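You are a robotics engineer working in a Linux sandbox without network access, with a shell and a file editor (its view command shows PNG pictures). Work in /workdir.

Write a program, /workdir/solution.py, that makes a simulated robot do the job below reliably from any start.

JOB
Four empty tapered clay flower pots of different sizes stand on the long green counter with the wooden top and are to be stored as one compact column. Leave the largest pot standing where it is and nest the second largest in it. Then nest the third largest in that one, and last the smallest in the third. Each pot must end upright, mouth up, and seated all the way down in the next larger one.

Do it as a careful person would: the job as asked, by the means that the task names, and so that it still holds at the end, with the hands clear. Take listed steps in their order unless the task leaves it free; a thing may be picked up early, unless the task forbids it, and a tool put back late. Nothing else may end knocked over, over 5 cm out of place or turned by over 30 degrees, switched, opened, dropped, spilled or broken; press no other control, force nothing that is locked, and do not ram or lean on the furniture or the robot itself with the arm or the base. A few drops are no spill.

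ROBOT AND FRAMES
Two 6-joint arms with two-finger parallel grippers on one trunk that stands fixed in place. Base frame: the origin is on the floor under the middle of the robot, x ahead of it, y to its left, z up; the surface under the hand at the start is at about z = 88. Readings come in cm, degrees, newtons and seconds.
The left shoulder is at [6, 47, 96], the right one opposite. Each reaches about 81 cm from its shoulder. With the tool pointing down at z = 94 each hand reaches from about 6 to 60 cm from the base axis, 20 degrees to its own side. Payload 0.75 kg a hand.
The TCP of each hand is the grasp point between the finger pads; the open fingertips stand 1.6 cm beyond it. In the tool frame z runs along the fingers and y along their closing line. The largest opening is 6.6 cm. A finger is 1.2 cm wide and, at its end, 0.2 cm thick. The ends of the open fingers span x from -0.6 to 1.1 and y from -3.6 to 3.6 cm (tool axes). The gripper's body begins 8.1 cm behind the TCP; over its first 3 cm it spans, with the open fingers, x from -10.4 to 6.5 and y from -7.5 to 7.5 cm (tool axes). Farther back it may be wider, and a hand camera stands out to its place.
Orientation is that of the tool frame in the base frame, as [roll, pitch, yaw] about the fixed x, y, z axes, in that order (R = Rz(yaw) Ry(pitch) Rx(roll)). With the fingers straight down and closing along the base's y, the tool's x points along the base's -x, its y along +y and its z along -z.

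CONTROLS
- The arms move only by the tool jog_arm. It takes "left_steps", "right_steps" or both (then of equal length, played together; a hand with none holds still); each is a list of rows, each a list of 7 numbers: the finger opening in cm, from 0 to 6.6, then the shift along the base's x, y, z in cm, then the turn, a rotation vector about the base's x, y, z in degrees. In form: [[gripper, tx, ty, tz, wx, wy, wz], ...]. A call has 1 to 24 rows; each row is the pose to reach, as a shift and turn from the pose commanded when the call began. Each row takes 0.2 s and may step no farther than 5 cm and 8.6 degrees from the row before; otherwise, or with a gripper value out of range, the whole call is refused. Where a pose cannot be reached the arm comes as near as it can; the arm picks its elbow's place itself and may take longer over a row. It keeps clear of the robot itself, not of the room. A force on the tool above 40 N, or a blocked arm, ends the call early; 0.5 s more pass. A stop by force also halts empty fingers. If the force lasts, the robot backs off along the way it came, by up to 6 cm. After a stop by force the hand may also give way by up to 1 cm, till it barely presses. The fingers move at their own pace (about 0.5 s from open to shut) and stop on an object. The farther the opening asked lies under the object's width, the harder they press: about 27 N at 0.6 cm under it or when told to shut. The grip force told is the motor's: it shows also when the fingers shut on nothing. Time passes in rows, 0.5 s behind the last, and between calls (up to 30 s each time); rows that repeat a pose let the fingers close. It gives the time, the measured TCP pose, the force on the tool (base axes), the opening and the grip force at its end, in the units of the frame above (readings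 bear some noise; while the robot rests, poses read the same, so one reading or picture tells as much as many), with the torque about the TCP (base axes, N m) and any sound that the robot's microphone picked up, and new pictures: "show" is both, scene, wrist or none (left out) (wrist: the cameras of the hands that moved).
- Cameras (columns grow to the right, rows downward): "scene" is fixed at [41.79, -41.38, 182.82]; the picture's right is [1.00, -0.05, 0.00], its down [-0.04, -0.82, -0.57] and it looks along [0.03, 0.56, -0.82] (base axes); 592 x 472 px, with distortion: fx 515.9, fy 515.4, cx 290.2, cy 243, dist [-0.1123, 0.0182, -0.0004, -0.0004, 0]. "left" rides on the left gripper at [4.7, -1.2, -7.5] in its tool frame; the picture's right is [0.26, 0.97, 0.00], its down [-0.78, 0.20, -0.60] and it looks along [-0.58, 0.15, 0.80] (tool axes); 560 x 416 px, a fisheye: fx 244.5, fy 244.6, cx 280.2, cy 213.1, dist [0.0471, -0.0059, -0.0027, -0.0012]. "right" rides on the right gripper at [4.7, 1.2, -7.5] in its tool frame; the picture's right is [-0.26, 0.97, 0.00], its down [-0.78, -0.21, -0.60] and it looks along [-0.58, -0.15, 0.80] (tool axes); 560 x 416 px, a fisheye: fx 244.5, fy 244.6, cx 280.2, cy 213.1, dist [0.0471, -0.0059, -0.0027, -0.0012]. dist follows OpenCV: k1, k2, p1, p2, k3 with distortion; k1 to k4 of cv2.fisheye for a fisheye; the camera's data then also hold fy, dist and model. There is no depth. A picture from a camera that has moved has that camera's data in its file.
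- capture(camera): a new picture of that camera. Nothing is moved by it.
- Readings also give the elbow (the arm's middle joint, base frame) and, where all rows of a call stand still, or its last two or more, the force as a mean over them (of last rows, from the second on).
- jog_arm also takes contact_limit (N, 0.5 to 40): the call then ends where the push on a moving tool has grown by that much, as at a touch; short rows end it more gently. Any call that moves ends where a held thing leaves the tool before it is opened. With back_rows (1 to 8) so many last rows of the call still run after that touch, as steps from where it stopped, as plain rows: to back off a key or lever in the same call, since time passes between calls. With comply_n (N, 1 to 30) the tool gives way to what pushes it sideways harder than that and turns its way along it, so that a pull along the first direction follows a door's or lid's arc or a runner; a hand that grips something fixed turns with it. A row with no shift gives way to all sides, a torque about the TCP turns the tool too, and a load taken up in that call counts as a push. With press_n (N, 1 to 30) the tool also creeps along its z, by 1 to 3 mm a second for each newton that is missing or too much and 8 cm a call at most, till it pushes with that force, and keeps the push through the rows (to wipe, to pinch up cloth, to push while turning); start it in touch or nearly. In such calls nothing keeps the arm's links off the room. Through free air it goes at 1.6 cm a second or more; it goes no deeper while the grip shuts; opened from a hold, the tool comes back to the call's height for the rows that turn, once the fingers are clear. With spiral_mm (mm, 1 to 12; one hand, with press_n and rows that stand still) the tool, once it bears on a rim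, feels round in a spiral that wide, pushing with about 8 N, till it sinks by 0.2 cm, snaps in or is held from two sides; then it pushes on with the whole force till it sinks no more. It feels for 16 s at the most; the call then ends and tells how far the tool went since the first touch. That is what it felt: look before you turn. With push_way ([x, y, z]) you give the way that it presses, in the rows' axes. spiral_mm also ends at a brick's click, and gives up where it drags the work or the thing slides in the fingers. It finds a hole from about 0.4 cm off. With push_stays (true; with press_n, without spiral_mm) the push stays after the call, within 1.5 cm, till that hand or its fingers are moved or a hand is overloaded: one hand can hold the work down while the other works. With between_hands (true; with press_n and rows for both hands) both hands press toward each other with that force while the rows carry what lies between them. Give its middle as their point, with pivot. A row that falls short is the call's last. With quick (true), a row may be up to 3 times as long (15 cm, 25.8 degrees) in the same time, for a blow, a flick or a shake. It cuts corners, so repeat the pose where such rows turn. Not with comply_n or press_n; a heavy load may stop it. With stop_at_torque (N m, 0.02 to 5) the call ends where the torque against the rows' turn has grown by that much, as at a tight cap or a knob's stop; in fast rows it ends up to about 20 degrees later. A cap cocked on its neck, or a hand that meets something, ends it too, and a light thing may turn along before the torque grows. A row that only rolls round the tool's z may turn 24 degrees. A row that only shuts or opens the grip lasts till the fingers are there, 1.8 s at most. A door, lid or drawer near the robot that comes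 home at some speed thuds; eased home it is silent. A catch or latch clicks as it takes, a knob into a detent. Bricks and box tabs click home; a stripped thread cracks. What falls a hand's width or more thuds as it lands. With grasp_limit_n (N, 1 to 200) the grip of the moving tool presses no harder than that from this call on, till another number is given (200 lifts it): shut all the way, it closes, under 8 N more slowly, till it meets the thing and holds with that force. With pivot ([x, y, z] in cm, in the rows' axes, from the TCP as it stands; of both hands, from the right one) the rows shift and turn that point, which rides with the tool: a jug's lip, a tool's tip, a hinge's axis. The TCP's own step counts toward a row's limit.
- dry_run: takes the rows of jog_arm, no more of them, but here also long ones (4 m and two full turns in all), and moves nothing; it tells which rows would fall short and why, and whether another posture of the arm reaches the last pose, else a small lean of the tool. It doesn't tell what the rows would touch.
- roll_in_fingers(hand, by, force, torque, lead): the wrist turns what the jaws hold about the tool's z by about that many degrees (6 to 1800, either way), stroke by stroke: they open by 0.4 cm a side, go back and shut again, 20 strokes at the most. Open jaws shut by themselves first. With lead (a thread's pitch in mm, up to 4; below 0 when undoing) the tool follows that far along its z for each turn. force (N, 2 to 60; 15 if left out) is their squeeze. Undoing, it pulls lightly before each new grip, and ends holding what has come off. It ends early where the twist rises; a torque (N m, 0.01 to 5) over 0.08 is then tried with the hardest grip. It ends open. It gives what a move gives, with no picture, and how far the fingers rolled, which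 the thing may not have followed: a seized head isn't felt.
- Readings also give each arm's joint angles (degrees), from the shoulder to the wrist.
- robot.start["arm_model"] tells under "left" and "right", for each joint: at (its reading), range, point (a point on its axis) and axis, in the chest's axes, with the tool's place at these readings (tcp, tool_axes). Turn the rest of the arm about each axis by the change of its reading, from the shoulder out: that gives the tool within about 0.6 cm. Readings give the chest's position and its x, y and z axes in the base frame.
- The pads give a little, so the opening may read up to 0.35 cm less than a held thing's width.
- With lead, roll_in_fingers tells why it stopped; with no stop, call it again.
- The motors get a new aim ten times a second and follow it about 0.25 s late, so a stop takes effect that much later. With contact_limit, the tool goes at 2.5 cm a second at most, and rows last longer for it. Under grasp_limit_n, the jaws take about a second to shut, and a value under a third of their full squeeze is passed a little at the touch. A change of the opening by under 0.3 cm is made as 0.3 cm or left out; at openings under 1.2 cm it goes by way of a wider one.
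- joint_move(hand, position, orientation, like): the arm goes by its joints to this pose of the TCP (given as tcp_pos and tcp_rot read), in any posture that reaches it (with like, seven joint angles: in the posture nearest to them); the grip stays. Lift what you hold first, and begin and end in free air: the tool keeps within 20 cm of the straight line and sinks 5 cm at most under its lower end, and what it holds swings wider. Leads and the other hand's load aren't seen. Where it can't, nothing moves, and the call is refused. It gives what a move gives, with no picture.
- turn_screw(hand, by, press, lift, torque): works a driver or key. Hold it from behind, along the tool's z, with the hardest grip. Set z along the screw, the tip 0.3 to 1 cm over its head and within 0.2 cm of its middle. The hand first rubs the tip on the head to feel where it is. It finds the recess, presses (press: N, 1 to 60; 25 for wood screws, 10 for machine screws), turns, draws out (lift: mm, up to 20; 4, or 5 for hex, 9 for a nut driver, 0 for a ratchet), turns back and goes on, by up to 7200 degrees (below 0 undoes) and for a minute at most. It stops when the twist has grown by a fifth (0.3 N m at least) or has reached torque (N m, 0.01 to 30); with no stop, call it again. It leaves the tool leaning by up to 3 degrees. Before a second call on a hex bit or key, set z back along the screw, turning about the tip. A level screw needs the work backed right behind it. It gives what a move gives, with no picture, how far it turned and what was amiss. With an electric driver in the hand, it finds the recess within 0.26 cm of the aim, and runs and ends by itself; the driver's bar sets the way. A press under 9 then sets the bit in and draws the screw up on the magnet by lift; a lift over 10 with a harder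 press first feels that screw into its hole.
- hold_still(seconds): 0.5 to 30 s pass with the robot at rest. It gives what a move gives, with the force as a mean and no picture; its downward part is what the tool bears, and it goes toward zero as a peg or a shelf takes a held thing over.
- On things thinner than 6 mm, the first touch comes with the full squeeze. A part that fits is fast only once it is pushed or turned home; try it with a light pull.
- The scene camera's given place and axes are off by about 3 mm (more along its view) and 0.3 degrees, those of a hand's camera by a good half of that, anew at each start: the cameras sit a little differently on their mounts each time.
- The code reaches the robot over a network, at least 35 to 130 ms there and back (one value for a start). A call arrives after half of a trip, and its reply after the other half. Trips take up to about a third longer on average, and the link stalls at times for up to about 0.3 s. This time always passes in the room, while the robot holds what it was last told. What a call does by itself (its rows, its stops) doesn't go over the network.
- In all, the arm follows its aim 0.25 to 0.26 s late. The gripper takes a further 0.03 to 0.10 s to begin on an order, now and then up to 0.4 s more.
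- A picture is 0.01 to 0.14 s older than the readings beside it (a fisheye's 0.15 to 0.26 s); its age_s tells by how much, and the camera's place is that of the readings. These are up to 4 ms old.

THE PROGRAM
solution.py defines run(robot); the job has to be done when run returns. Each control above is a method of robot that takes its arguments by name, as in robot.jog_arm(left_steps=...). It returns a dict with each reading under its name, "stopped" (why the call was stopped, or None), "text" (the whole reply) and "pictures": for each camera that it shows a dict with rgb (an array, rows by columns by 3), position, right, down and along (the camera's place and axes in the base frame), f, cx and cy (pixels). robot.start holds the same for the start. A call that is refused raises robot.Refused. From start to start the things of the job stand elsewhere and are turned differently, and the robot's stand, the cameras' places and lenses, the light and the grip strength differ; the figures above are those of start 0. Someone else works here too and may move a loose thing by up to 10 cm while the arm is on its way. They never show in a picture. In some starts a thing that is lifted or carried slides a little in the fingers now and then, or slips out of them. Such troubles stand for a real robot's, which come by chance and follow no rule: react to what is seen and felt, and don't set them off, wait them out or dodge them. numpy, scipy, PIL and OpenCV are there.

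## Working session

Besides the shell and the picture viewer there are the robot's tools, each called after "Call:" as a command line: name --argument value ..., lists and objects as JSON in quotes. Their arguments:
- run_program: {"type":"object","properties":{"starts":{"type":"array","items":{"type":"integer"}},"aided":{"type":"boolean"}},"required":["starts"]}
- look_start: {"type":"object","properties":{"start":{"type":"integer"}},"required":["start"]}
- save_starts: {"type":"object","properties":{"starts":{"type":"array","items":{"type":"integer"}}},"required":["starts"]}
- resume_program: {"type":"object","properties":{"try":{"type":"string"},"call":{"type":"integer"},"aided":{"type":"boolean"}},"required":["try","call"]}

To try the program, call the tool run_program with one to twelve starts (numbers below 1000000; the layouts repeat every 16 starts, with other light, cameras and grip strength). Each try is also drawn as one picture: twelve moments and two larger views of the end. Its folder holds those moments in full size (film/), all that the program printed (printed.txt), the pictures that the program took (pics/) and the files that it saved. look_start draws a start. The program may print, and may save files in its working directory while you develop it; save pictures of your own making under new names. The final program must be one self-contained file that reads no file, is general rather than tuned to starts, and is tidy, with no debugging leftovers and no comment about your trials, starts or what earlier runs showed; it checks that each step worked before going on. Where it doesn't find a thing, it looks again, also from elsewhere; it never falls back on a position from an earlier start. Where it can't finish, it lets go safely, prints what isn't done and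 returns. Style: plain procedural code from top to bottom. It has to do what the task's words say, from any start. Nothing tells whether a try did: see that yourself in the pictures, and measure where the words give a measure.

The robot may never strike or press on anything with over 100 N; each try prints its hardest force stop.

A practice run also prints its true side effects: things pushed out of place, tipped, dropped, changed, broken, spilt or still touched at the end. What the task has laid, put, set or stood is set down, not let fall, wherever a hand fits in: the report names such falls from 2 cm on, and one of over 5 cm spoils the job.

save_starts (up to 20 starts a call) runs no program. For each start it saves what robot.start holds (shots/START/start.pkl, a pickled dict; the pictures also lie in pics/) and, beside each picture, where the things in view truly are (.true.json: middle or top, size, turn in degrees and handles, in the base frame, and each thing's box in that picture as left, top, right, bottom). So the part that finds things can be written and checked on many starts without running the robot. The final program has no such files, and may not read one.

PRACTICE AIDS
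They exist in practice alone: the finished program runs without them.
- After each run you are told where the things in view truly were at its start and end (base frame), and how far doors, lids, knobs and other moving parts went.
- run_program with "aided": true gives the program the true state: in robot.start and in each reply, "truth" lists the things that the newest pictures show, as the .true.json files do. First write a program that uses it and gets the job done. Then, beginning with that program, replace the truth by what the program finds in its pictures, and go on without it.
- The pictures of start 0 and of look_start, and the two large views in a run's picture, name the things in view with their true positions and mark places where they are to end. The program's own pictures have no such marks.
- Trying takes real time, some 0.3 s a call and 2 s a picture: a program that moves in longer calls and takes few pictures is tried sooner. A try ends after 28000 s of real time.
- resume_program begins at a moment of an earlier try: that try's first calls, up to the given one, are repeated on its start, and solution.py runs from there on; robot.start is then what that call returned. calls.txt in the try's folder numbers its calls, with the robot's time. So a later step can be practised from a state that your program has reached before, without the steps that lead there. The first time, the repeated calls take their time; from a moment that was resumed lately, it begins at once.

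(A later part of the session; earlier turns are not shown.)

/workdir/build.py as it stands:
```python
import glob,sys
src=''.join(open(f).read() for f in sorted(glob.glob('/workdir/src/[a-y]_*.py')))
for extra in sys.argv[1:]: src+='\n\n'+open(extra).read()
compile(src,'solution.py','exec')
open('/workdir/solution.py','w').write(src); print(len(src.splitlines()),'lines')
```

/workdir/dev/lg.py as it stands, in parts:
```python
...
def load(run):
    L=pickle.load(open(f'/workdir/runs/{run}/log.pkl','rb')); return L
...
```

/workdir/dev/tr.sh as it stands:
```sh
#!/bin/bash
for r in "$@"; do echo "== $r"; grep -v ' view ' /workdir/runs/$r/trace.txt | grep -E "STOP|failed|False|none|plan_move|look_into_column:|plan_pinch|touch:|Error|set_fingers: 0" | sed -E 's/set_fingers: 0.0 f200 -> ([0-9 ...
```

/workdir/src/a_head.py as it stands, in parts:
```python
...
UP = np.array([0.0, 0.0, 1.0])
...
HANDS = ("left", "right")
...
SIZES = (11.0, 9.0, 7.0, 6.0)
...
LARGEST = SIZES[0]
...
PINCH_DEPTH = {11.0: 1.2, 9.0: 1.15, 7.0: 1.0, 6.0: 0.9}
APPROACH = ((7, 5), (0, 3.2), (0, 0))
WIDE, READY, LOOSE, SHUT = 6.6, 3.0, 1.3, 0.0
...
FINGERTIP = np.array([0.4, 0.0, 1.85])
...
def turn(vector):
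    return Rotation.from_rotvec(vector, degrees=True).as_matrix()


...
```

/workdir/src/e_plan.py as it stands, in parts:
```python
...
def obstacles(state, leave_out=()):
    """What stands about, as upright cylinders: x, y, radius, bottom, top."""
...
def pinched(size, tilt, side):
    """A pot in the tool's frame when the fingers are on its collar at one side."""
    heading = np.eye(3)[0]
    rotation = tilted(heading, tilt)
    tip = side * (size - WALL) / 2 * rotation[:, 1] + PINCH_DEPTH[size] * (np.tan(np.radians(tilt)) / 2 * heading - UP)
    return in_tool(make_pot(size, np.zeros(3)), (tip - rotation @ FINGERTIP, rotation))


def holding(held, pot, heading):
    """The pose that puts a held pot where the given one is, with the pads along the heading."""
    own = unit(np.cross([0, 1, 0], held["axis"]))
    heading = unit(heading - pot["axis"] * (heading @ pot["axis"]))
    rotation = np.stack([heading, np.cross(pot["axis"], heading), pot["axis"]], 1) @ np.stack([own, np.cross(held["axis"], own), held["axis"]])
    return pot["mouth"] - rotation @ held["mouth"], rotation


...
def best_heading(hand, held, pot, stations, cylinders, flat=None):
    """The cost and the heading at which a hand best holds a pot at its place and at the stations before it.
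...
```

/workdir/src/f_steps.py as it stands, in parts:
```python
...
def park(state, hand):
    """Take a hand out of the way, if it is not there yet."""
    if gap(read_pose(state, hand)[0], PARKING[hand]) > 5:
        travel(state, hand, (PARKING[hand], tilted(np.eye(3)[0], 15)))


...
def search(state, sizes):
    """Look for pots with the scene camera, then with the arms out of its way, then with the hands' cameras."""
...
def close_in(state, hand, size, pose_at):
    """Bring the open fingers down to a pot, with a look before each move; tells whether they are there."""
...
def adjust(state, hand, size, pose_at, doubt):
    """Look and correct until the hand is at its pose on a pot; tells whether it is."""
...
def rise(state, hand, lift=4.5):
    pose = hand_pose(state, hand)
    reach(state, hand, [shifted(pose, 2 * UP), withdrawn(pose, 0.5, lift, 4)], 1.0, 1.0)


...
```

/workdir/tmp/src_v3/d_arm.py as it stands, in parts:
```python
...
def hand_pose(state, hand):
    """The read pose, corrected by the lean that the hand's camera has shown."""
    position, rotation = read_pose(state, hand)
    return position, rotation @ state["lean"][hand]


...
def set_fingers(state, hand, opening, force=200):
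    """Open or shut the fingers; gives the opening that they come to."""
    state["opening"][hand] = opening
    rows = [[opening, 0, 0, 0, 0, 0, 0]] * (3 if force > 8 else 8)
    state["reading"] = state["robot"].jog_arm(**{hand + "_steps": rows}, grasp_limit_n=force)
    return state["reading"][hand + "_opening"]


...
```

Call:
run_program --starts '[8,13,3,6,0,1]' --aided true

```text
start 8: the program ran to its end; ended at 271 s after 202 calls; force stops 0; side effects: none; picture: runs/016_start8/film.png
truly, at the start (base frame, cm): clay pot middle [32.8, 4.8, 92.0], turned -7.0 degrees; clay pot top [46.6, -5.0, 88.5], turned 82.0 degrees; clay pot middle [50.2, -28.8, 91.1], turned 179.0 degrees; clay pot top [32.8, 4.8, 88.5], turned -7.0 degrees; clay pot middle [36.1, -31.2, 90.7], turned -96.0 degrees; clay pot top [50.2, -28.8, 88.5], turned 179.0 degrees; batter jug middle [36.9, 39.8, 93.0], turned 30.0 degrees; waffle iron lid middle [47.8, 67.0, 98.0], turned to -0.0 degrees (shut 0.0, open 105.0); waffle iron middle [49.5, 67.0, 92.7], turned -90.0 degrees; coffee mill crank middle [65.6, -33.8, 109.5], turned to 0.0 degrees (shut 0.0, open 360.0); clay pot middle [46.6, -5.0, 92.9], turned 82.0 degrees; cream jug middle [62.6, 32.6, 94.0], turned 10.0 degrees
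truly, at the end (base frame, cm): clay pot middle [46.9, -5.5, 92.9], turned -55.0 degrees; clay pot top [46.9, -5.5, 88.5], turned 80.0 degrees; clay pot middle [47.0, -5.4, 93.5], turned 154.0 degrees; clay pot top [46.9, -5.5, 89.4], turned -55.0 degrees; clay pot middle [47.0, -5.4, 94.9], turned -71.0 degrees; clay pot top [47.1, -5.3, 90.9], turned 154.0 degrees; batter jug middle [36.9, 39.8, 93.0], turned 30.0 degrees; waffle iron lid middle [47.8, 67.0, 98.0], turned to -0.0 degrees (shut 0.0, open 105.0); kettle lid middle [55.1, -68.5, 109.5], turned to -0.0 degrees (shut 0.0, open 82.0); waffle iron middle [49.5, 67.0, 92.7], turned -90.0 degrees; kettle switch middle [45.4, -73.7, 91.8], turned to 0.0 degrees (shut 0.0, open 14.0); coffee mill crank middle [65.6, -33.8, 109.5], turned to 0.0 degrees (shut 0.0, open 360.0); kettle middle [55.0, -71.3, 99.4], turned -90.0 degrees; slice of bread middle [32.4, -78.0, 88.7]; kettle base middle [55.0, -68.2, 89.1], turned -90.0 degrees; cream jug middle [62.6, 32.6, 94.0], turned 10.0 degrees
truly, parts that move: waffle iron lid turns from 0 (shut) to 105 (open) degrees: -0 at the start, -0 to -0 on the way, -0 at the end; coffee mill crank turns from 0 (shut) to 360 (open) degrees: 0 at the start, 0 to 0 on the way, 0 at the end; Bougies drawer slides from 0 (shut) to 409 (open) mm: 0 at the start, 0 to 0 on the way, 0 at the end; kettle lid turns from 0 (shut) to 82 (open) degrees: -0 at the start, -0 to -0 on the way, -0 at the end; Bouchons drawer slides from 0 (shut) to 409 (open) mm: 0 at the start, 0 to 0 on the way, 0 at the end; Moules drawer slides from 0 (shut) to 409 (open) mm: 0 at the start, 0 to 0 on the way, 0 at the end; Serviettes drawer slides from 0 (shut) to 409 (open) mm: 0 at the start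, 0 to 0 on the way, 0 at the end; waffle iron switch turns from 0 (shut) to 48 (open) degrees: 0 at the start, 0 to 0 on the way, 0 at the end
Not done: the pot of 7 cm is in the column, but not all the way down.

start 13: the program ran to its end; ended at 180 s after 118 calls; force stops 0; side effects: none; picture: runs/016_start13/film.png
truly, at the start (base frame, cm): clay pot middle [29.4, 4.8, 92.0], turned 1.0 degrees; clay pot middle [56.4, -30.0, 91.1], turned 97.0 degrees; clay pot top [29.4, 4.8, 88.5], turned 1.0 degrees; clay pot middle [39.9, -38.2, 90.7], turned -70.0 degrees; clay pot top [56.4, -30.0, 88.5], turned 97.0 degrees; waffle iron lid middle [47.8, 57.0, 98.0], turned to -0.0 degrees (shut 0.0, open 105.0); batter jug middle [36.9, 29.8, 93.0], turned 30.0 degrees; clay pot middle [48.3, -14.5, 92.9], turned 15.0 degrees; waffle iron middle [49.5, 57.0, 92.7], turned -90.0 degrees; coffee mill crank middle [65.5, -43.8, 109.5], turned to 0.0 degrees (shut 0.0, open 360.0)
truly, at the end (base frame, cm): clay pot middle [48.5, -14.1, 92.9], turned -25.0 degrees; clay pot top [48.5, -14.1, 88.5], turned 20.0 degrees; clay pot middle [48.5, -14.1, 92.6], turned 110.0 degrees; clay pot top [48.5, -14.1, 89.4], turned -25.0 degrees; clay pot middle [48.5, -14.1, 94.0], turned -70.0 degrees; clay pot top [48.5, -14.1, 89.9], turned 110.0 degrees; waffle iron lid middle [47.8, 57.0, 98.0], turned to -0.0 degrees (shut 0.0, open 105.0); batter jug middle [36.9, 29.8, 93.0], turned 30.0 degrees; waffle iron middle [49.5, 57.0, 92.7], turned -90.0 degrees; coffee mill crank middle [65.5, -43.8, 109.5], turned to 0.0 degrees (shut 0.0, open 360.0); kettle lid middle [55.1, -78.5, 109.5], turned to -0.0 degrees (shut 0.0, open 82.0);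 Bougies drawer middle [49.2, -45.0, 75.6], slid to 0.0 (shut 0.0, open 40.9); clay pot middle [48.5, -14.1, 92.9], turned 20.0 degrees
truly, parts that move: waffle iron lid turns from 0 (shut) to 105 (open) degrees: -0 at the start, -0 to -0 on the way, -0 at the end; coffee mill crank turns from 0 (shut) to 360 (open) degrees: 0 at the start, 0 to 0 on the way, 0 at the end; Bougies drawer slides from 0 (shut) to 409 (open) mm: 0 at the start, 0 to 0 on the way, 0 at the end; Bouchons drawer slides from 0 (shut) to 409 (open) mm: 0 at the start, 0 to 0 on the way, 0 at the end; Serviettes drawer slides from 0 (shut) to 409 (open) mm: 0 at the start, 0 to 0 on the way, 0 at the end; waffle iron switch turns from 0 (shut) to 48 (open) degrees: 0 at the start, 0 to 0 on the way, 0 at the end; kettle lid turns from 0 (shut) to 82 (open) degrees: -0 at the start, -0 to -0 on the way, -0 at the end

start 3: the program ran to its end; ended at 174 s after 105 calls; force stops 0; side effects: none; picture: runs/016_start3/film.png
truly, at the start (base frame, cm): clay pot middle [33.1, 22.0, 92.0], turned 67.0 degrees; clay pot middle [58.7, -25.7, 91.1], turned -40.0 degrees; clay pot top [33.1, 22.0, 88.5], turned 67.0 degrees; clay pot middle [32.8, -5.9, 90.7], turned -20.0 degrees; clay pot top [58.7, -25.7, 88.5], turned -40.0 degrees; clay pot middle [48.1, -1.5, 92.9], turned -179.0 degrees; coffee mill crank middle [65.6, -23.8, 109.5], turned to 0.0 degrees (shut 0.0, open 360.0)
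truly, at the end (base frame, cm): clay pot middle [47.8, -0.7, 92.9], turned 56.0 degrees; clay pot top [47.8, -0.7, 88.5], turned -169.0 degrees; clay pot middle [47.8, -0.7, 92.6], turned -34.0 degrees; clay pot top [47.8, -0.7, 89.4], turned 56.0 degrees; clay pot middle [47.8, -0.7, 93.9], turned -34.0 degrees; clay pot top [47.9, -0.7, 89.9], turned -34.0 degrees; batter jug middle [36.9, 49.8, 93.0], turned 30.0 degrees; kettle lid middle [55.1, -58.5, 109.5], turned to -0.0 degrees (shut 0.0, open 82.0); kettle switch middle [45.4, -63.7, 91.8], turned to 0.0 degrees (shut 0.0, open 14.0); slice of bread middle [32.4, -68.0, 88.7]; kettle middle [55.0, -61.3, 99.4], turned -90.0 degrees; kettle base middle [55.0, -58.2, 89.1], turned -90.0 degrees; waffle iron lid middle [47.8, 77.0, 98.0], turned to -0.0 degrees (shut 0.0, open 105.0); cream jug middle [62.6, 42.6, 94.0], turned 10.0 degrees; slice of bread middle [32.4, -83.0, 88.7]; waffle iron middle [49.5, 77.0, 92.7], turned -90.0 degrees
truly, parts that move: coffee mill crank turns from 0 (shut) to 360 (open) degrees: 0 at the start, 0 to 0 on the way, 0 at the end; waffle iron lid turns from 0 (shut) to 105 (open) degrees: -0 at the start, -0 to -0 on the way, -0 at the end; kettle lid turns from 0 (shut) to 82 (open) degrees: -0 at the start, -0 to -0 on the way, -0 at the end; Bougies drawer slides from 0 (shut) to 409 (open) mm: 0 at the start, 0 to 0 on the way, 0 at the end; Moules drawer slides from 0 (shut) to 409 (open) mm: 0 at the start, 0 to 0 on the way, 0 at the end; Bouchons drawer slides from 0 (shut) to 409 (open) mm: 0 at the start, 0 to 0 on the way, 0 at the end; Serviettes drawer slides from 0 (shut) to 409 (open) mm: 0 at the start, 0 to 0 on the way, 0 at the end; kettle switch turns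 from 0 (shut) to 14 (open) degrees: 0 at the start, 0 to 0 on the way, 0 at the end

start 6: the program ran to its end; ended at 201 s after 139 calls; force stops 0; side effects: none; picture: runs/016_start6/film.png
truly, at the start (base frame, cm): clay pot middle [33.6, 0.7, 92.0], turned 96.0 degrees; clay pot middle [64.3, -35.3, 91.1], turned -152.0 degrees; clay pot top [33.6, 0.7, 88.5], turned 96.0 degrees; clay pot middle [49.3, -19.8, 90.7], turned 27.0 degrees; clay pot top [64.3, -35.3, 88.5], turned -152.0 degrees; batter jug middle [41.9, 44.8, 93.0], turned 30.0 degrees; waffle iron lid middle [52.8, 72.0, 98.0], turned to -0.0 degrees (shut 0.0, open 105.0); coffee mill crank middle [70.5, -28.8, 109.5], turned to 0.0 degrees (shut 0.0, open 360.0); waffle iron middle [54.5, 72.0, 92.7], turned -90.0 degrees; clay pot middle [59.2, -5.1, 92.9], turned 173.0 degrees
truly, at the end (base frame, cm): clay pot middle [58.9, -5.3, 92.9], turned 123.0 degrees; clay pot top [58.9, -5.3, 88.5], turned 168.0 degrees; clay pot middle [58.9, -5.3, 92.6], turned -147.0 degrees; clay pot top [58.9, -5.3, 89.4], turned 123.0 degrees; clay pot middle [58.9, -5.3, 93.9], turned 78.0 degrees; clay pot top [58.9, -5.4, 89.9], turned -147.0 degrees; batter jug middle [41.9, 44.8, 93.0], turned 30.0 degrees; kettle lid middle [60.1, -63.5, 109.5], turned to -0.0 degrees (shut 0.0, open 82.0); slice of bread middle [37.4, -73.0, 88.7]; kettle switch middle [50.4, -68.7, 91.8], turned to 0.0 degrees (shut 0.0, open 14.0); waffle iron lid middle [52.8, 72.0, 98.0], turned to -0.0 degrees (shut 0.0, open 105.0); kettle middle [60.0, -66.3, 99.4], turned -90.0 degrees; waffle iron middle [54.5, 72.0, 92.7], turned -90.0 degrees; kettle base middle [60.0, -63.2, 89.1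], turned -90.0 degrees
truly, parts that move: waffle iron lid turns from 0 (shut) to 105 (open) degrees: -0 at the start, -0 to -0 on the way, -0 at the end; coffee mill crank turns from 0 (shut) to 360 (open) degrees: 0 at the start, 0 to 0 on the way, 0 at the end; Bougies drawer slides from 0 (shut) to 409 (open) mm: 0 at the start, 0 to 0 on the way, 0 at the end; kettle lid turns from 0 (shut) to 82 (open) degrees: -0 at the start, -0 to -0 on the way, -0 at the end; Moules drawer slides from 0 (shut) to 409 (open) mm: 0 at the start, 0 to 0 on the way, 0 at the end; Bouchons drawer slides from 0 (shut) to 409 (open) mm: 0 at the start, 0 to 0 on the way, 0 at the end; kettle switch turns from 0 (shut) to 14 (open) degrees: 0 at the start, 0 to 0 on the way, 0 at the end

start 0: the program ran to its end; ended at 318 s after 204 calls; force stops 1, the hardest at 40 N; side effects: none; picture: runs/016_start0/film.png
truly, at the start (base frame, cm): clay pot middle [38.8, 6.1, 92.0], turned 137.0 degrees; clay pot top [58.9, 3.8, 88.5], turned 113.0 degrees; clay pot middle [67.5, -15.3, 91.1], turned -100.0 degrees; clay pot top [38.8, 6.1, 88.5], turned 137.0 degrees; clay pot middle [43.6, -11.6, 90.7], turned -49.0 degrees; clay pot top [67.5, -15.3, 88.5], turned -100.0 degrees; batter jug middle [41.9, 54.8, 93.0], turned 30.0 degrees; coffee mill crank middle [70.5, -18.8, 109.5], turned to 0.0 degrees (shut 0.0, open 360.0); clay pot middle [58.9, 3.8, 92.9], turned 113.0 degrees
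truly, at the end (base frame, cm): clay pot middle [59.5, 2.9, 92.9], turned 103.0 degrees; clay pot top [59.5, 2.9, 88.5], turned 103.0 degrees; clay pot middle [59.5, 2.9, 92.6], turned -122.0 degrees; clay pot top [59.5, 2.9, 89.4], turned 103.0 degrees; clay pot middle [59.5, 2.9, 94.9], turned -51.0 degrees; clay pot top [59.5, 2.9, 89.9], turned -122.0 degrees; batter jug middle [41.9, 54.8, 93.0], turned 30.0 degrees; slice of bread middle [37.4, -63.0, 88.7]; kettle lid middle [60.1, -53.5, 109.5], turned to -0.0 degrees (shut 0.0, open 82.0); kettle switch middle [50.3, -58.7, 91.8], turned to 0.0 degrees (shut 0.0, open 14.0); kettle middle [60.0, -56.3, 99.4], turned -90.0 degrees; kettle base middle [60.0, -53.2, 89.1], turned -90.0 degrees; slice of bread middle [37.4, -78.0, 88.7]
truly, parts that move: coffee mill crank turns from 0 (shut) to 360 (open) degrees: 0 at the start, 0 to 0 on the way, 0 at the end; Bougies drawer slides from 0 (shut) to 409 (open) mm: 0 at the start, 0 to 0 on the way, 0 at the end; kettle lid turns from 0 (shut) to 82 (open) degrees: -0 at the start, -0 to -0 on the way, -0 at the end; kettle switch turns from 0 (shut) to 14 (open) degrees: 0 at the start, 0 to 0 on the way, 0 at the end; Bouchons drawer slides from 0 (shut) to 409 (open) mm: 0 at the start, 0 to 0 on the way, 0 at the end; Moules drawer slides from 0 (shut) to 409 (open) mm: 0 at the start, 0 to 0 on the way, 0 at the end
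Not done: the pot of 6 cm is in the column, but not all the way down.

start 1: the program ran to its end; ended at 170 s after 116 calls; force stops 0; side effects: none; picture: runs/016_start1/film.png
truly, at the start (base frame, cm): clay pot middle [29.2, -0.5, 92.0], turned 57.0 degrees; clay pot top [50.3, -6.0, 88.5], turned 122.0 degrees; clay pot middle [55.9, -26.6, 91.1], turned -19.0 degrees; clay pot top [29.2, -0.5, 88.5], turned 57.0 degrees; clay pot middle [36.6, -26.7, 90.7], turned 53.0 degrees; clay pot top [55.9, -26.6, 88.5], turned -19.0 degrees; batter jug middle [36.9, 39.8, 93.0], turned 30.0 degrees; waffle iron lid middle [47.8, 67.0, 98.0], turned to -0.0 degrees (shut 0.0, open 105.0); coffee mill crank middle [65.5, -33.8, 109.5], turned to 0.0 degrees (shut 0.0, open 360.0); waffle iron middle [49.5, 67.0, 92.7], turned -90.0 degrees; clay pot middle [50.3, -6.0, 92.9], turned 122.0 degrees; cream jug middle [62.6, 32.6, 94.0], turned 10.0 degrees
truly, at the end (base frame, cm): clay pot middle [49.9, -6.7, 92.9], turned -8.0 degrees; clay pot top [49.9, -6.7, 88.5], turned 127.0 degrees; clay pot middle [49.9, -6.7, 92.6], turned -8.0 degrees; clay pot top [49.9, -6.7, 89.4], turned -8.0 degrees; clay pot middle [49.9, -6.7, 93.9], turned 82.0 degrees; clay pot top [49.9, -6.7, 89.9], turned -8.0 degrees; batter jug middle [36.9, 39.8, 93.0], turned 30.0 degrees; waffle iron lid middle [47.8, 67.0, 98.0], turned to -0.0 degrees (shut 0.0, open 105.0); kettle lid middle [55.1, -68.5, 109.5], turned to -0.0 degrees (shut 0.0, open 82.0); waffle iron middle [49.5, 67.0, 92.7], turned -90.0 degrees; kettle switch middle [45.3, -73.7, 91.8], turned to 0.0 degrees (shut 0.0, open 14.0); kettle middle [55.0, -71.3, 99.4], turned -90.0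 degrees; coffee mill crank middle [65.5, -33.8, 109.5], turned to 0.0 degrees (shut 0.0, open 360.0); slice of bread middle [32.4, -78.0, 88.7]; kettle base middle [55.0, -68.2, 89.1], turned -90.0 degrees; cream jug middle [62.6, 32.6, 94.0], turned 10.0 degrees
truly, parts that move: waffle iron lid turns from 0 (shut) to 105 (open) degrees: -0 at the start, -0 to -0 on the way, -0 at the end; coffee mill crank turns from 0 (shut) to 360 (open) degrees: 0 at the start, 0 to 0 on the way, 0 at the end; Bougies drawer slides from 0 (shut) to 409 (open) mm: 0 at the start, 0 to 0 on the way, 0 at the end; Bouchons drawer slides from 0 (shut) to 409 (open) mm: 0 at the start, 0 to 0 on the way, 0 at the end; Moules drawer slides from 0 (shut) to 409 (open) mm: 0 at the start, 0 to 0 on the way, 0 at the end; waffle iron switch turns from 0 (shut) to 48 (open) degrees: 0 at the start, 0 to 0 on the way, 0 at the end; kettle lid turns from 0 (shut) to 82 (open) degrees: -0 at the start, -0 to -0 on the way, -0 at the end; kettle switch turns from 0 (shut) to 14 (open) degrees: 0 at the start, 0 to 0 on the way, 0 at the end
```

```bash
cd /workdir; dev/tr.sh 016_start8 016_start0 016_start13 016_start3 016_start6 016_start1
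```

```text
== 016_start8
#4 plan_pinch: right c8 t21 h12
w0.43@12 
#19 plan_move: 9.0 right t21 s-1 c8 h36>12 nest True goal [47.2 -5.4 98.8]
w0.86@36 w0.86@36 w0.4@56 
#49 touch: miss [0.1 0.2 0.1] F [9 9 3] lower_into_column
#54 look_into_column: 9.0 [-0.20 -0.06 -0.70] true [0.0 0.0 -0.9] col [46.8 -5.5]y80 t0 dyaw 0
#54 plan_move: 7.0 right t21 s-1 c8 h18>12 nest True goal [47.3 -5.6 97.1]
w0.61@18 w0.58@18 w0.72@38 w0.72@38 w0.79@28 w0.79@28 
#104 touch: miss [0.1 0.0 0.0] F [17 17 10] lower_into_column
#109 look_into_column: 7.0 [-0.01 0.01 -1.16] true [0.2 0.0 -1.2] col [46.8 -5.5]y80 t1 dyaw -15
#109 plan_move: 6.0 right t21 s1 c8 h30>57 nest True goal [47.2 -5.5 96.7]
w0.58@30 w0.58@30 w0.65@50 w0.72@50 w0.65@40 w0.76@40 
#195 touch: miss [0.1 0.2 0.4] F [15 16 11] lower_into_column
#200 look_into_column: 6.0 [0.01 0.03 -0.07] true [0.1 0.1 -0.2] col [46.9 -5.5]y80 t1 dyaw -16
== 016_start0
#4 plan_pinch: left c17 t48 h-54
w0.42@-54 
#28 plan_move: 9.0 left t48 s-1 c19 h-54>-54 nest True goal [60.0 2.9 98.9]
w0.75@-54 w0.79@-54 w0.42@-34 
#60 touch: miss [0.1 -0.0 0.1] F [4 -2 -0] lower_into_column
#65 look_into_column: 9.0 [0.02 -0.02 -0.80] true [0.0 0.0 -0.9] col [59.4 3.0]y103 t0 dyaw 0
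#65 plan_move: 7.0 right t54 s1 c8 h30>60 nest False goal [42.0 10.0 94.3]
w0.99@30 
#89 touch: miss [0.0 -0.1 -0.1] F [-7 -11 -4] set_down
#91 plan_move: 7.0 left t51 s-1 c25 h18>-54 nest True goal [60.4 2.8 97.4]
w0.4@18 
#117 touch: miss [-0.0 -0.1 0.0] F [-13 10 -5] lower_into_column
#122 look_into_column: 7.0 [0.04 -0.09 -2.32] true [0.0 0.0 -2.1] col [59.4 3.0]y103 t0 dyaw 0
#122 plan_move: 6.0 left t48 s-1 c20 h-66>-54 nest True goal [60.5 2.8 96.1]
w0.57@-66 w0.62@-66 w0.64@-86 w0.55@-86 w0.68@-76 
#176 reach: failed miss [0.1 -0.0 -0.7] adjust<pinch<pick
#182 STOP stopped in row 4 (left hand): the force on the tool passed its limit at 40 N (the readings are from after the stop); the commanded pose is n
#182 reach: failed miss [-0.0 0.0 -0.1] adjust<pinch<pick
w0.77@-76 
#197 touch: miss [-0.1 -0.1 0.1] F [-22 14 -7] lower_into_column
#202 look_into_column: 6.0 [0.13 -0.06 -0.41] true [0.0 0.0 -0.2] col [59.5 2.9]y103 t2 dyaw -19
== 016_start13
#5 plan_pinch: right c7 t21 h42
w0.43@42 
#17 plan_move: 9.0 right t21 s1 c7 h72>42 nest True goal [48.6 -14.2 98.8]
w0.41@72 
#41 touch: miss [-0.1 -0.2 -0.1] F [-8 -8 -8] lower_into_column
#46 look_into_column: 9.0 [-0.17 -0.01 -0.69] true [0.0 0.0 -0.9] col [48.5 -14.1]y20 t0 dyaw 0
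#46 plan_move: 7.0 right t21 s1 c7 h24>42 nest True goal [48.8 -14.2 97.3]
w0.38@24 
#67 touch: miss [-0.1 -0.0 0.0] F [-3 -2 -4] lower_into_column
#72 look_into_column: 7.0 [-0.17 -0.05 -1.95] true [0.0 0.0 -2.1] col [48.5 -14.1]y19 t0 dyaw 0
#72 plan_move: 6.0 right t21 s1 c7 h18>42 nest True goal [48.7 -14.2 95.9]
w0.72@18 w0.72@18 w0.36@38 
#111 touch: miss [-0.0 0.0 0.2] F [4 5 2] lower_into_column
#116 look_into_column: 6.0 [-0.11 0.00 -1.14] true [0.0 0.0 -1.2] col [48.5 -14.1]y20 t0 dyaw 0
== 016_start3
#5 plan_pinch: right c11 t30 h72
w0.44@72 
#17 plan_move: 9.0 left t36 s-1 c13 h-48>-63 nest True goal [48.0 -1.1 99.4]
w0.41@-48 
#41 touch: miss [-0.0 0.1 0.1] F [-12 14 -9] lower_into_column
#46 look_into_column: 9.0 [-0.06 0.03 -0.88] true [0.0 0.0 -0.9] col [47.9 -0.8]y-172 t0 dyaw 0
#46 plan_move: 7.0 right t30 s1 c14 h54>72 nest True goal [47.3 -1.4 98.3]
w0.44@54 
#73 touch: miss [-0.2 0.0 -0.1] F [-8 -7 -5] lower_into_column
#78 look_into_column: 7.0 [-0.07 0.05 -2.25] true [0.0 0.0 -2.1] col [47.8 -0.6]y-169 t1 dyaw 0
#78 plan_move: 6.0 right t30 s-1 c11 h54>27 nest True goal [47.7 -0.6 96.5]
w0.48@54 
#98 touch: miss [0.1 0.0 -0.3] F [3 4 -1] lower_into_column
#103 look_into_column: 6.0 [-0.05 -0.06 -1.03] true [0.0 0.0 -1.2] col [47.8 -0.7]y-169 t1 dyaw 0
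== 016_start6
#4 plan_pinch: right c17 t48 h54
w0.49@54 
#17 plan_move: 9.0 right t45 s1 c17 h66>54 nest True goal [59.3 -4.6 98.7]
w0.59@66 w0.58@66 w0.67@46 w0.41@46 
#56 touch: miss [0.1 -0.1 -0.1] F [-1 -1 -1] lower_into_column
#61 look_into_column: 9.0 [0.06 0.04 -1.01] true [0.0 0.0 -0.9] col [58.9 -5.3]y168 t1 dyaw 0
#61 plan_move: 7.0 right t48 s1 c19 h78>54 nest True goal [59.4 -4.8 97.3]
w0.88@78 w0.86@78 w0.4@58 
#90 touch: miss [0.1 0.1 0.3] F [0 0 -1] lower_into_column
#95 look_into_column: 7.0 [0.06 0.15 -2.36] true [0.0 0.0 -2.1] col [58.9 -5.3]y168 t1 dyaw 0
#95 plan_move: 6.0 right t45 s1 c16 h36>54 nest True goal [59.4 -4.8 95.9]
w0.76@36 w0.77@36 w0.49@16 
#132 touch: miss [0.2 -0.0 0.2] F [13 10 4] lower_into_column
#137 look_into_column: 6.0 [-0.29 -0.08 -1.30] true [0.0 0.0 -1.2] col [58.9 -5.3]y168 t1 dyaw 0
== 016_start1
#4 plan_pinch: right c9 t24 h12
w0.42@12 
#17 plan_move: 9.0 right t24 s-1 c9 h60>12 nest True goal [50.2 -6.2 98.9]
w0.61@60 w0.42@60 
#46 touch: miss [-0.1 -0.1 -0.4] F [-8 -6 -9] lower_into_column
#51 look_into_column: 9.0 [-0.09 -0.01 -0.86] true [0.0 -0.1 -0.9] col [49.9 -6.7]y128 t0 dyaw 0
#51 plan_move: 7.0 right t24 s1 c9 h24>57 nest True goal [50.2 -6.5 97.7]
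w0.77@24 w0.74@24 w0.45@44 
#81 touch: miss [-0.1 0.0 0.1] F [-12 -11 -8] lower_into_column
#86 look_into_column: 7.0 [0.05 0.06 -2.32] true [0.0 -0.1 -2.1] col [49.9 -6.7]y128 t0 dyaw 0
#86 plan_move: 6.0 right t24 s1 c9 h36>57 nest True goal [50.3 -6.6 96.4]
w0.48@36 
#109 touch: miss [-0.1 0.0 -0.3] F [-9 -7 -8] lower_into_column
#114 look_into_column: 6.0 [-0.13 -0.03 -1.28] true [0.0 0.0 -1.2] col [49.9 -6.7]y127 t0 dyaw 0
```

```bash
cd /workdir; cat > dev/t_pinch.py <<'E'
import pickle,sys,glob,numpy as np
from scipy.spatial.transform import Rotation as Ro
def pots(e): return {round(t['size'][0]):t for t in e[4] or [] if t['name']=='clay pot' and 'centre' in t}
for f in sorted(sum([glob.glob(f'/workdir/runs/{a}*/log.pkl') for a in sys.argv[1:]],[])):
    L=pickle.load(open(f,'rb')); r=f.split('/')[-2]; last=None
    for i,e in enumerate(L):
        if e[0]=='call' and 'grasp_limit_n' in e[3]:
            h='left' if 'left_steps' in e[3] else 'right'
            if e[3][h+'_steps'][0][0]!=0: continue
            o=e[4]; R=Ro.from_euler('xyz',o[h+'_tcp_rot'],degrees=True).as_matrix(); p=np.array(o[h+'_tcp_pos'])
            b=[x for x in L[:i] if x[0]=='view'][-1]; a=[x for x in L[i:] if x[0]=='view'][0]
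            fit=[x for x in L[:i] if x[0]=='fit'][-1][7]; D=round(fit['size'])
            B,A=pots(b).get(D),pots(a).get(D)
            if not(A and B): continue
            az=np.degrees(np.arctan2(R[1,1],R[0,1])); hd=np.cross(R[:,1],[0,0,1.])
            ph=lambda t:(t['yaw']-az)%45-22.5
            Rc=b[3][0][1]; tip=p+Rc@[.4,0,1.85]-fit['mouth']
            d=np.array(A['centre'])-B['centre']
            if (r,D)!=last: print(f"\n{r[:3]+r[9:]:6s} {D} t{np.degrees(np.arccos(-R[2,2])):.0f} tip {tip@hd:.1f},{tip@R[:,1]:.1f},{tip[2]:.1f} roll {np.degrees(Rc[2,1]):.0f}:",end='')
            last=(r,D)
            print(f" [{o[h+'_opening']:.2f} {ph(B):.0f}>{ph(A):.0f} d{d@hd:.1f}]",end='')
E
python dev/t_pinch.py 016
```

```text
0160   11 t46 tip 0.6,-5.1,-1.1 roll 0: [0.42 10>-0 d0.9]
0160   9 t47 tip 0.6,-4.6,-1.1 roll -0: [0.75 -11>-14 d0.2] [0.79 -14>-16 d0.2] [0.42 9>-0 d0.6]
0160   7 t52 tip 0.7,3.3,-1.1 roll 0: [0.99 -17>-4 d0.8] [0.40 9>-1 d0.4]
0160   6 t45 tip 0.4,-2.7,-0.8 roll -0: [0.57 -6>-8 d0.3] [0.62 -8>-10 d0.1] [0.64 10>10 d0.1] [0.55 10>6 d0.4] [0.68 -4>-14 d0.4] [0.77 -14>-22 d0.6]
0161   11 t24 tip 0.3,-5.3,-1.2 roll 0: [0.42 -3>1 d-0.5]
0161   9 t24 tip 0.2,-4.4,-1.3 roll -0: [0.61 20>9 d0.9] [0.42 9>3 d0.3]
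0161   7 t24 tip 0.1,3.2,-1.0 roll -0: [0.77 -20>-20 d0.0] [0.74 -20>-16 d0.2] [0.45 9>6 d-0.1]
0161   6 t24 tip 0.1,2.8,-0.9 roll -0: [0.48 -6>-1 d0.4]
01613  11 t20 tip 0.1,5.2,-1.3 roll -0: [0.43 -4>1 d0.4]
01613  9 t20 tip 0.2,4.2,-1.2 roll 0: [0.41 -3>1 d0.2]
01613  7 t20 tip -0.0,3.2,-1.0 roll 0: [0.38 5>0 d-0.4]
01613  6 t20 tip 0.1,2.8,-1.0 roll 0: [0.72 -21>22 d-0.1] [0.72 22>22 d0.0] [0.36 2>1 d0.0]
0163   11 t33 tip 0.5,5.2,-1.2 roll 0: [0.44 -4>3 d0.6]
0163   9 t38 tip 0.6,-4.4,-1.2 roll 0: [0.41 2>0 d-0.1]
0163   7 t33 tip 0.3,3.1,-0.8 roll -0: [0.44 19>7 d-0.6]
0163   6 t32 tip 0.4,-2.8,-1.0 roll -0: [0.48 -6>3 d-0.1]
0166   11 t47 tip 0.6,5.2,-1.3 roll -0: [0.49 6>1 d-0.4]
0166   9 t44 tip 0.4,4.4,-0.9 roll 0: [0.59 7>5 d0.0] [0.58 5>5 d-0.1] [0.67 -19>-11 d0.6] [0.41 -12>-2 d0.7]
0166   7 t46 tip 0.4,3.3,-1.0 roll -0: [0.88 17>19 d0.1] [0.86 19>19 d0.0] [0.40 -6>-4 d0.2]
0166   6 t44 tip 0.3,2.8,-0.9 roll -0: [0.76 13>16 d0.2] [0.77 16>22 d0.4] [0.49 -5>-3 d0.2]
0168   11 t21 tip 0.1,-5.2,-1.1 roll -0: [0.43 3>1 d0.1]
0168   9 t21 tip 0.2,-4.2,-1.2 roll -0: [0.86 -20>-18 d-0.2] [0.86 -18>-17 d0.0] [0.40 8>1 d0.6]
0168   7 t19 tip 0.1,-3.1,-1.0 roll 0: [0.61 3>1 d0.1] [0.58 2>-0 d0.1] [0.72 -20>21 d0.3] [0.72 21>17 d0.2] [0.79 -19>-17 d-0.0] [0.79 -17>-16 d-0.3]
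0168   6 t20 tip 0.2,2.5,-0.9 roll 0: [0.58 -13>-10 d0.1] [0.58 -10>-9 d0.0] [0.65 16>17 d0.1] [0.72 16>12 d-0.1] [0.65 -22>-16 d0.4] [0.76 -16>-15 d0.1]
```

```bash
cd /workdir; cat > dev/x_depth.py <<'E'
def _t(robot,hand,size):
    for t in robot.capture(camera=hand).get('truth') or []:
        if t['name']=='clay pot' and 'centre' in t and abs(t['size'][0]-size)<.1: return t
def run(robot):
    state = {"robot": robot, "reading": robot.start, "pots": {}, "rims": {LARGEST: 0.0}, "held": None, "fixtures": np.zeros((0, 5)),
             "aim": {}, "lean": {hand: np.eye(3) for hand in HANDS}, "opening": {hand: WIDE for hand in HANDS}}
    search(state, SIZES); hand='right'
    park(state,'left'); set_fingers(state,hand,READY)
    for size,tilt,side in ((7.,24,-1),(7.,45,1),(6.,24,1),(6.,45,-1)):
        G={'d':.5}
        def held():
            PINCH_DEPTH[size]=G['d']; return pinched(size,tilt,side)
        G['h']=best_heading(hand,held(),state['pots'][size],APPROACH,obstacles(state,[size]))[1]
        pose=lambda: holding(held(),state['pots'][size],G['h'])
        close_in(state,hand,size,pose); o=f'{size} t{tilt} s{side}:'
        for d in (.4,.7,1.0,1.3,1.7):
            G['d']=d; t=_t(robot,hand,size); az=np.degrees(np.arctan2(G['h'][1],G['h'][0]))
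            G['h']=turn(((t['yaw']-az)%45-22.5)*UP)@G['h']
            adjust(state,hand,size,pose,1.4)
            P=hand_pose(state,hand); z=(P[0]+P[1]@FINGERTIP-state['pots'][size]['mouth'])[2]
            w=set_fingers(state,hand,SHUT); t=_t(robot,hand,size); az=np.degrees(np.arctan2(P[1][1,1],P[1][0,1]))
            o+=f" [{-z:.1f} {w} {(t['yaw']-az)%45-22.5:.0f} t{t['tilt']}]"; set_fingers(state,hand,READY)
        print(o); rise(state,hand,7)
E
python build.py dev/x_depth.py
```

```text
1089 lines
```

Call:
run_program --starts '[8,13,1]' --aided true

```text
start 8: the program ran to its end; ended at 250 s after 246 calls; force stops 0; side effects: none; picture: runs/017_start8/film.png
truly, at the start (base frame, cm): clay pot middle [32.8, 4.8, 92.0], turned -7.0 degrees; clay pot top [46.6, -5.0, 88.5], turned 82.0 degrees; clay pot middle [50.2, -28.8, 91.1], turned 179.0 degrees; clay pot top [32.8, 4.8, 88.5], turned -7.0 degrees; clay pot middle [36.1, -31.2, 90.7], turned -96.0 degrees; clay pot top [50.2, -28.8, 88.5], turned 179.0 degrees; batter jug middle [36.9, 39.8, 93.0], turned 30.0 degrees; waffle iron lid middle [47.8, 67.0, 98.0], turned to -0.0 degrees (shut 0.0, open 105.0); waffle iron middle [49.5, 67.0, 92.7], turned -90.0 degrees; coffee mill crank middle [65.6, -33.8, 109.5], turned to 0.0 degrees (shut 0.0, open 360.0); clay pot middle [46.6, -5.0, 92.9], turned 82.0 degrees; cream jug middle [62.6, 32.6, 94.0], turned 10.0 degrees
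truly, at the end (base frame, cm): clay pot middle [32.8, 4.8, 92.0], turned -7.0 degrees; clay pot top [46.6, -5.0, 88.5], turned 82.0 degrees; clay pot middle [49.7, -31.3, 91.1], turned 166.0 degrees; clay pot top [32.8, 4.8, 88.5], turned -7.0 degrees; clay pot middle [35.9, -30.5, 90.7], turned -98.0 degrees; clay pot top [49.7, -31.3, 88.5], turned 166.0 degrees; batter jug middle [36.9, 39.8, 93.0], turned 30.0 degrees; Bougies drawer middle [49.2, -35.0, 75.6], slid to 0.0 (shut 0.0, open 40.9); clay pot middle [46.6, -5.0, 92.9], turned 82.0 degrees; coffee mill crank middle [65.6, -33.8, 109.5], turned to 0.0 degrees (shut 0.0, open 360.0); waffle iron lid middle [47.8, 67.0, 98.0], turned to -0.0 degrees (shut 0.0, open 105.0); grounds glass middle [69.7, -30.0, 92.3], turned -90.0 degrees; waffle iron middle [49.5, 67.0, 92.7], turned -90.0 degrees; Moules drawer middle [49.1, -35.0, 63.7], slid to 0.0 (shut 0.0, open 40.9); kettle lid middle [55.1, -68.5, 109.5], turned to -0.0 degrees (shut 0.0, open 82.0); kettle base middle [55.0, -68.2, 89.1], turned -90.0 degrees
truly, parts that move: waffle iron lid turns from 0 (shut) to 105 (open) degrees: -0 at the start, -0 to -0 on the way, -0 at the end; coffee mill crank turns from 0 (shut) to 360 (open) degrees: 0 at the start, 0 to 0 on the way, 0 at the end; Bougies drawer slides from 0 (shut) to 409 (open) mm: 0 at the start, 0 to 0 on the way, 0 at the end; Moules drawer slides from 0 (shut) to 409 (open) mm: 0 at the start, 0 to 0 on the way, 0 at the end; kettle lid turns from 0 (shut) to 82 (open) degrees: -0 at the start, -0 to -0 on the way, -0 at the end; kettle switch turns from 0 (shut) to 14 (open) degrees: 0 at the start, 0 to 0 on the way, 0 at the end; waffle iron switch turns from 0 (shut) to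 48 (open) degrees: 0 at the start, 0 to 0 on the way, 0 at the end
7.0 t24 s-1: [0.4 0.4 -1 t1] [0.6 0.4 -0 t1] [1.0 0.61 0 t0] [1.4 0.65 1 t0] [1.8 0.76 -0 t0]
7.0 t45 s1: [0.4 0.4 -1 t1] [0.8 0.4 -3 t2] [1.1 0.65 -4 t1] [1.4 0.76 -3 t2] [1.8 0.97 -5 t4]
6.0 t24 s1: [0.5 0.36 -2 t1] [0.7 0.4 -2 t0] [1.0 0.43 -2 t1] [1.3 0.5 -2 t1] [1.7 0.65 1 t1]
6.0 t45 s-1: [1.1 0.65 8 t7] [-0.0 0.36 -2 t1] [1.4 0.68 6 t6] [0.8 0.61 7 t7] [2.1 1.3 -8 t7]

start 13: the program ran to its end; ended at 267 s after 245 calls; force stops 1, the hardest at 40 N; side effects: none; picture: runs/017_start13/film.png
truly, at the start (base frame, cm): clay pot middle [29.4, 4.8, 92.0], turned 1.0 degrees; clay pot middle [56.4, -30.0, 91.1], turned 97.0 degrees; clay pot top [29.4, 4.8, 88.5], turned 1.0 degrees; clay pot middle [39.9, -38.2, 90.7], turned -70.0 degrees; clay pot top [56.4, -30.0, 88.5], turned 97.0 degrees; waffle iron lid middle [47.8, 57.0, 98.0], turned to -0.0 degrees (shut 0.0, open 105.0); batter jug middle [36.9, 29.8, 93.0], turned 30.0 degrees; clay pot middle [48.3, -14.5, 92.9], turned 15.0 degrees; waffle iron middle [49.5, 57.0, 92.7], turned -90.0 degrees; coffee mill crank middle [65.5, -43.8, 109.5], turned to 0.0 degrees (shut 0.0, open 360.0)
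truly, at the end (base frame, cm): clay pot middle [29.4, 4.8, 92.0], turned 1.0 degrees; clay pot top [48.3, -14.5, 88.5], turned 15.0 degrees; clay pot middle [54.3, -23.9, 91.1], turned 98.0 degrees; clay pot top [29.4, 4.8, 88.5], turned 1.0 degrees; clay pot middle [40.5, -38.4, 90.7], turned -65.0 degrees; clay pot top [54.3, -23.9, 88.5], turned 98.0 degrees; coffee mill crank middle [65.5, -43.8, 109.5], turned to 0.0 degrees (shut 0.0, open 360.0); waffle iron lid middle [47.8, 57.0, 98.0], turned to -0.0 degrees (shut 0.0, open 105.0); clay pot middle [48.3, -14.5, 92.9], turned 15.0 degrees; grounds glass middle [69.1, -40.0, 92.3], turned -90.0 degrees; batter jug middle [36.9, 29.8, 93.0], turned 30.0 degrees; waffle iron middle [49.5, 57.0, 92.7], turned -90.0 degrees; kettle lid middle [55.1, -78.5, 109.5], turned to -0.0 degrees (shut 0.0, open 82.0); kettle base middle [55.0, -78.2, 89.1], turned -90.0 degrees; kettle middle [55.0, -81.3, 99.4], turned -90.0 degrees; kettle switch middle [45.3, -83.7, 91.8], turned to 0.0 degrees (shut 0.0, open 14.0)
truly, parts that move: waffle iron lid turns from 0 (shut) to 105 (open) degrees: -0 at the start, -0 to -0 on the way, -0 at the end; coffee mill crank turns from 0 (shut) to 360 (open) degrees: 0 at the start, 0 to 0 on the way, 0 at the end; Bougies drawer slides from 0 (shut) to 409 (open) mm: 0 at the start, 0 to 0 on the way, 0 at the end; Moules drawer slides from 0 (shut) to 409 (open) mm: 0 at the start, 0 to 0 on the way, 0 at the end; kettle lid turns from 0 (shut) to 82 (open) degrees: -0 at the start, -0 to -0 on the way, -0 at the end; Bouchons drawer slides from 0 (shut) to 409 (open) mm: 0 at the start, 0 to 0 on the way, 0 at the end; kettle switch turns from 0 (shut) to 14 (open) degrees: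 0 at the start, 0 to 0 on the way, 0 at the end
7.0 t24 s-1: [0.5 0.38 1 t1] [0.6 0.38 1 t0] [1.1 0.38 1 t0] [1.0 0.48 1 t8] [1.0 0.41 1 t4]
7.0 t45 s1: [0.4 0.36 0 t0] [0.8 0.43 -1 t0] [1.0 0.6 0 t1] [1.3 0.7 -2 t1] [1.8 0.94 -1 t3]
6.0 t24 s1: [0.4 0.36 0 t1] [0.6 0.36 -0 t0] [1.3 0.46 -1 t0] [1.3 0.46 -1 t0] [2.0 0.6 -1 t1]
6.0 t45 s-1: [0.4 0.48 4 t2] [0.7 0.43 3 t2] [1.1 0.58 0 t3] [1.9 0.89 1 t7] [1.6 0.91 -0 t5]

start 1: the program ran to its end; ended at 194 s after 203 calls; force stops 0; side effects: none; picture: runs/017_start1/film.png
truly, at the start (base frame, cm): clay pot middle [29.2, -0.5, 92.0], turned 57.0 degrees; clay pot top [50.3, -6.0, 88.5], turned 122.0 degrees; clay pot middle [55.9, -26.6, 91.1], turned -19.0 degrees; clay pot top [29.2, -0.5, 88.5], turned 57.0 degrees; clay pot middle [36.6, -26.7, 90.7], turned 53.0 degrees; clay pot top [55.9, -26.6, 88.5], turned -19.0 degrees; batter jug middle [36.9, 39.8, 93.0], turned 30.0 degrees; waffle iron lid middle [47.8, 67.0, 98.0], turned to -0.0 degrees (shut 0.0, open 105.0); coffee mill crank middle [65.5, -33.8, 109.5], turned to 0.0 degrees (shut 0.0, open 360.0); waffle iron middle [49.5, 67.0, 92.7], turned -90.0 degrees; clay pot middle [50.3, -6.0, 92.9], turned 122.0 degrees; cream jug middle [62.6, 32.6, 94.0], turned 10.0 degrees
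truly, at the end (base frame, cm): clay pot middle [29.2, -0.5, 92.0], turned 57.0 degrees; clay pot top [50.3, -6.0, 88.5], turned 122.0 degrees; clay pot middle [56.1, -26.8, 91.1], turned -3.0 degrees; clay pot top [29.2, -0.5, 88.5], turned 57.0 degrees; clay pot middle [36.8, -26.9, 90.7], turned 90.0 degrees; clay pot top [56.1, -26.8, 88.5], turned -3.0 degrees; clay pot middle [50.3, -6.0, 92.9], turned 122.0 degrees; batter jug middle [36.9, 39.8, 93.0], turned 30.0 degrees; coffee mill crank middle [65.5, -33.8, 109.5], turned to 0.0 degrees (shut 0.0, open 360.0); waffle iron lid middle [47.8, 67.0, 98.0], turned to -0.0 degrees (shut 0.0, open 105.0); grounds glass middle [70.3, -30.0, 92.3], turned -90.0 degrees; waffle iron middle [49.5, 67.0, 92.7], turned -90.0 degrees; cream jug middle [62.6, 32.6, 94.0], turned 10.0 degrees
truly, parts that move: waffle iron lid turns from 0 (shut) to 105 (open) degrees: -0 at the start, -0 to -0 on the way, -0 at the end; coffee mill crank turns from 0 (shut) to 360 (open) degrees: 0 at the start, 0 to 0 on the way, 0 at the end; Bougies drawer slides from 0 (shut) to 409 (open) mm: 0 at the start, 0 to 0 on the way, 0 at the end; kettle lid turns from 0 (shut) to 82 (open) degrees: -0 at the start, -0 to -0 on the way, -0 at the end; Moules drawer slides from 0 (shut) to 409 (open) mm: 0 at the start, 0 to 0 on the way, 0 at the end; waffle iron switch turns from 0 (shut) to 48 (open) degrees: 0 at the start, 0 to 0 on the way, 0 at the end
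7.0 t24 s-1: [0.4 0.38 2 t0] [0.8 0.38 2 t0] [0.9 0.38 2 t0] [1.4 0.67 3 t0] [1.8 0.83 -1 t1]
7.0 t45 s1: [0.4 0.38 3 t0] [0.8 0.42 1 t1] [1.0 0.42 2 t0] [1.4 0.67 1 t0] [1.7 0.8 0 t1]
6.0 t24 s1: [0.4 0.38 2 t1] [0.8 0.38 3 t0] [1.0 0.42 1 t0] [1.4 0.51 1 t0] [1.8 0.61 2 t1]
6.0 t45 s-1: [0.3 0.38 4 t1] [1.2 0.54 10 t3] [1.6 0.7 9 t6] [1.4 0.83 -1 t4] [1.3 0.93 2 t3]
```

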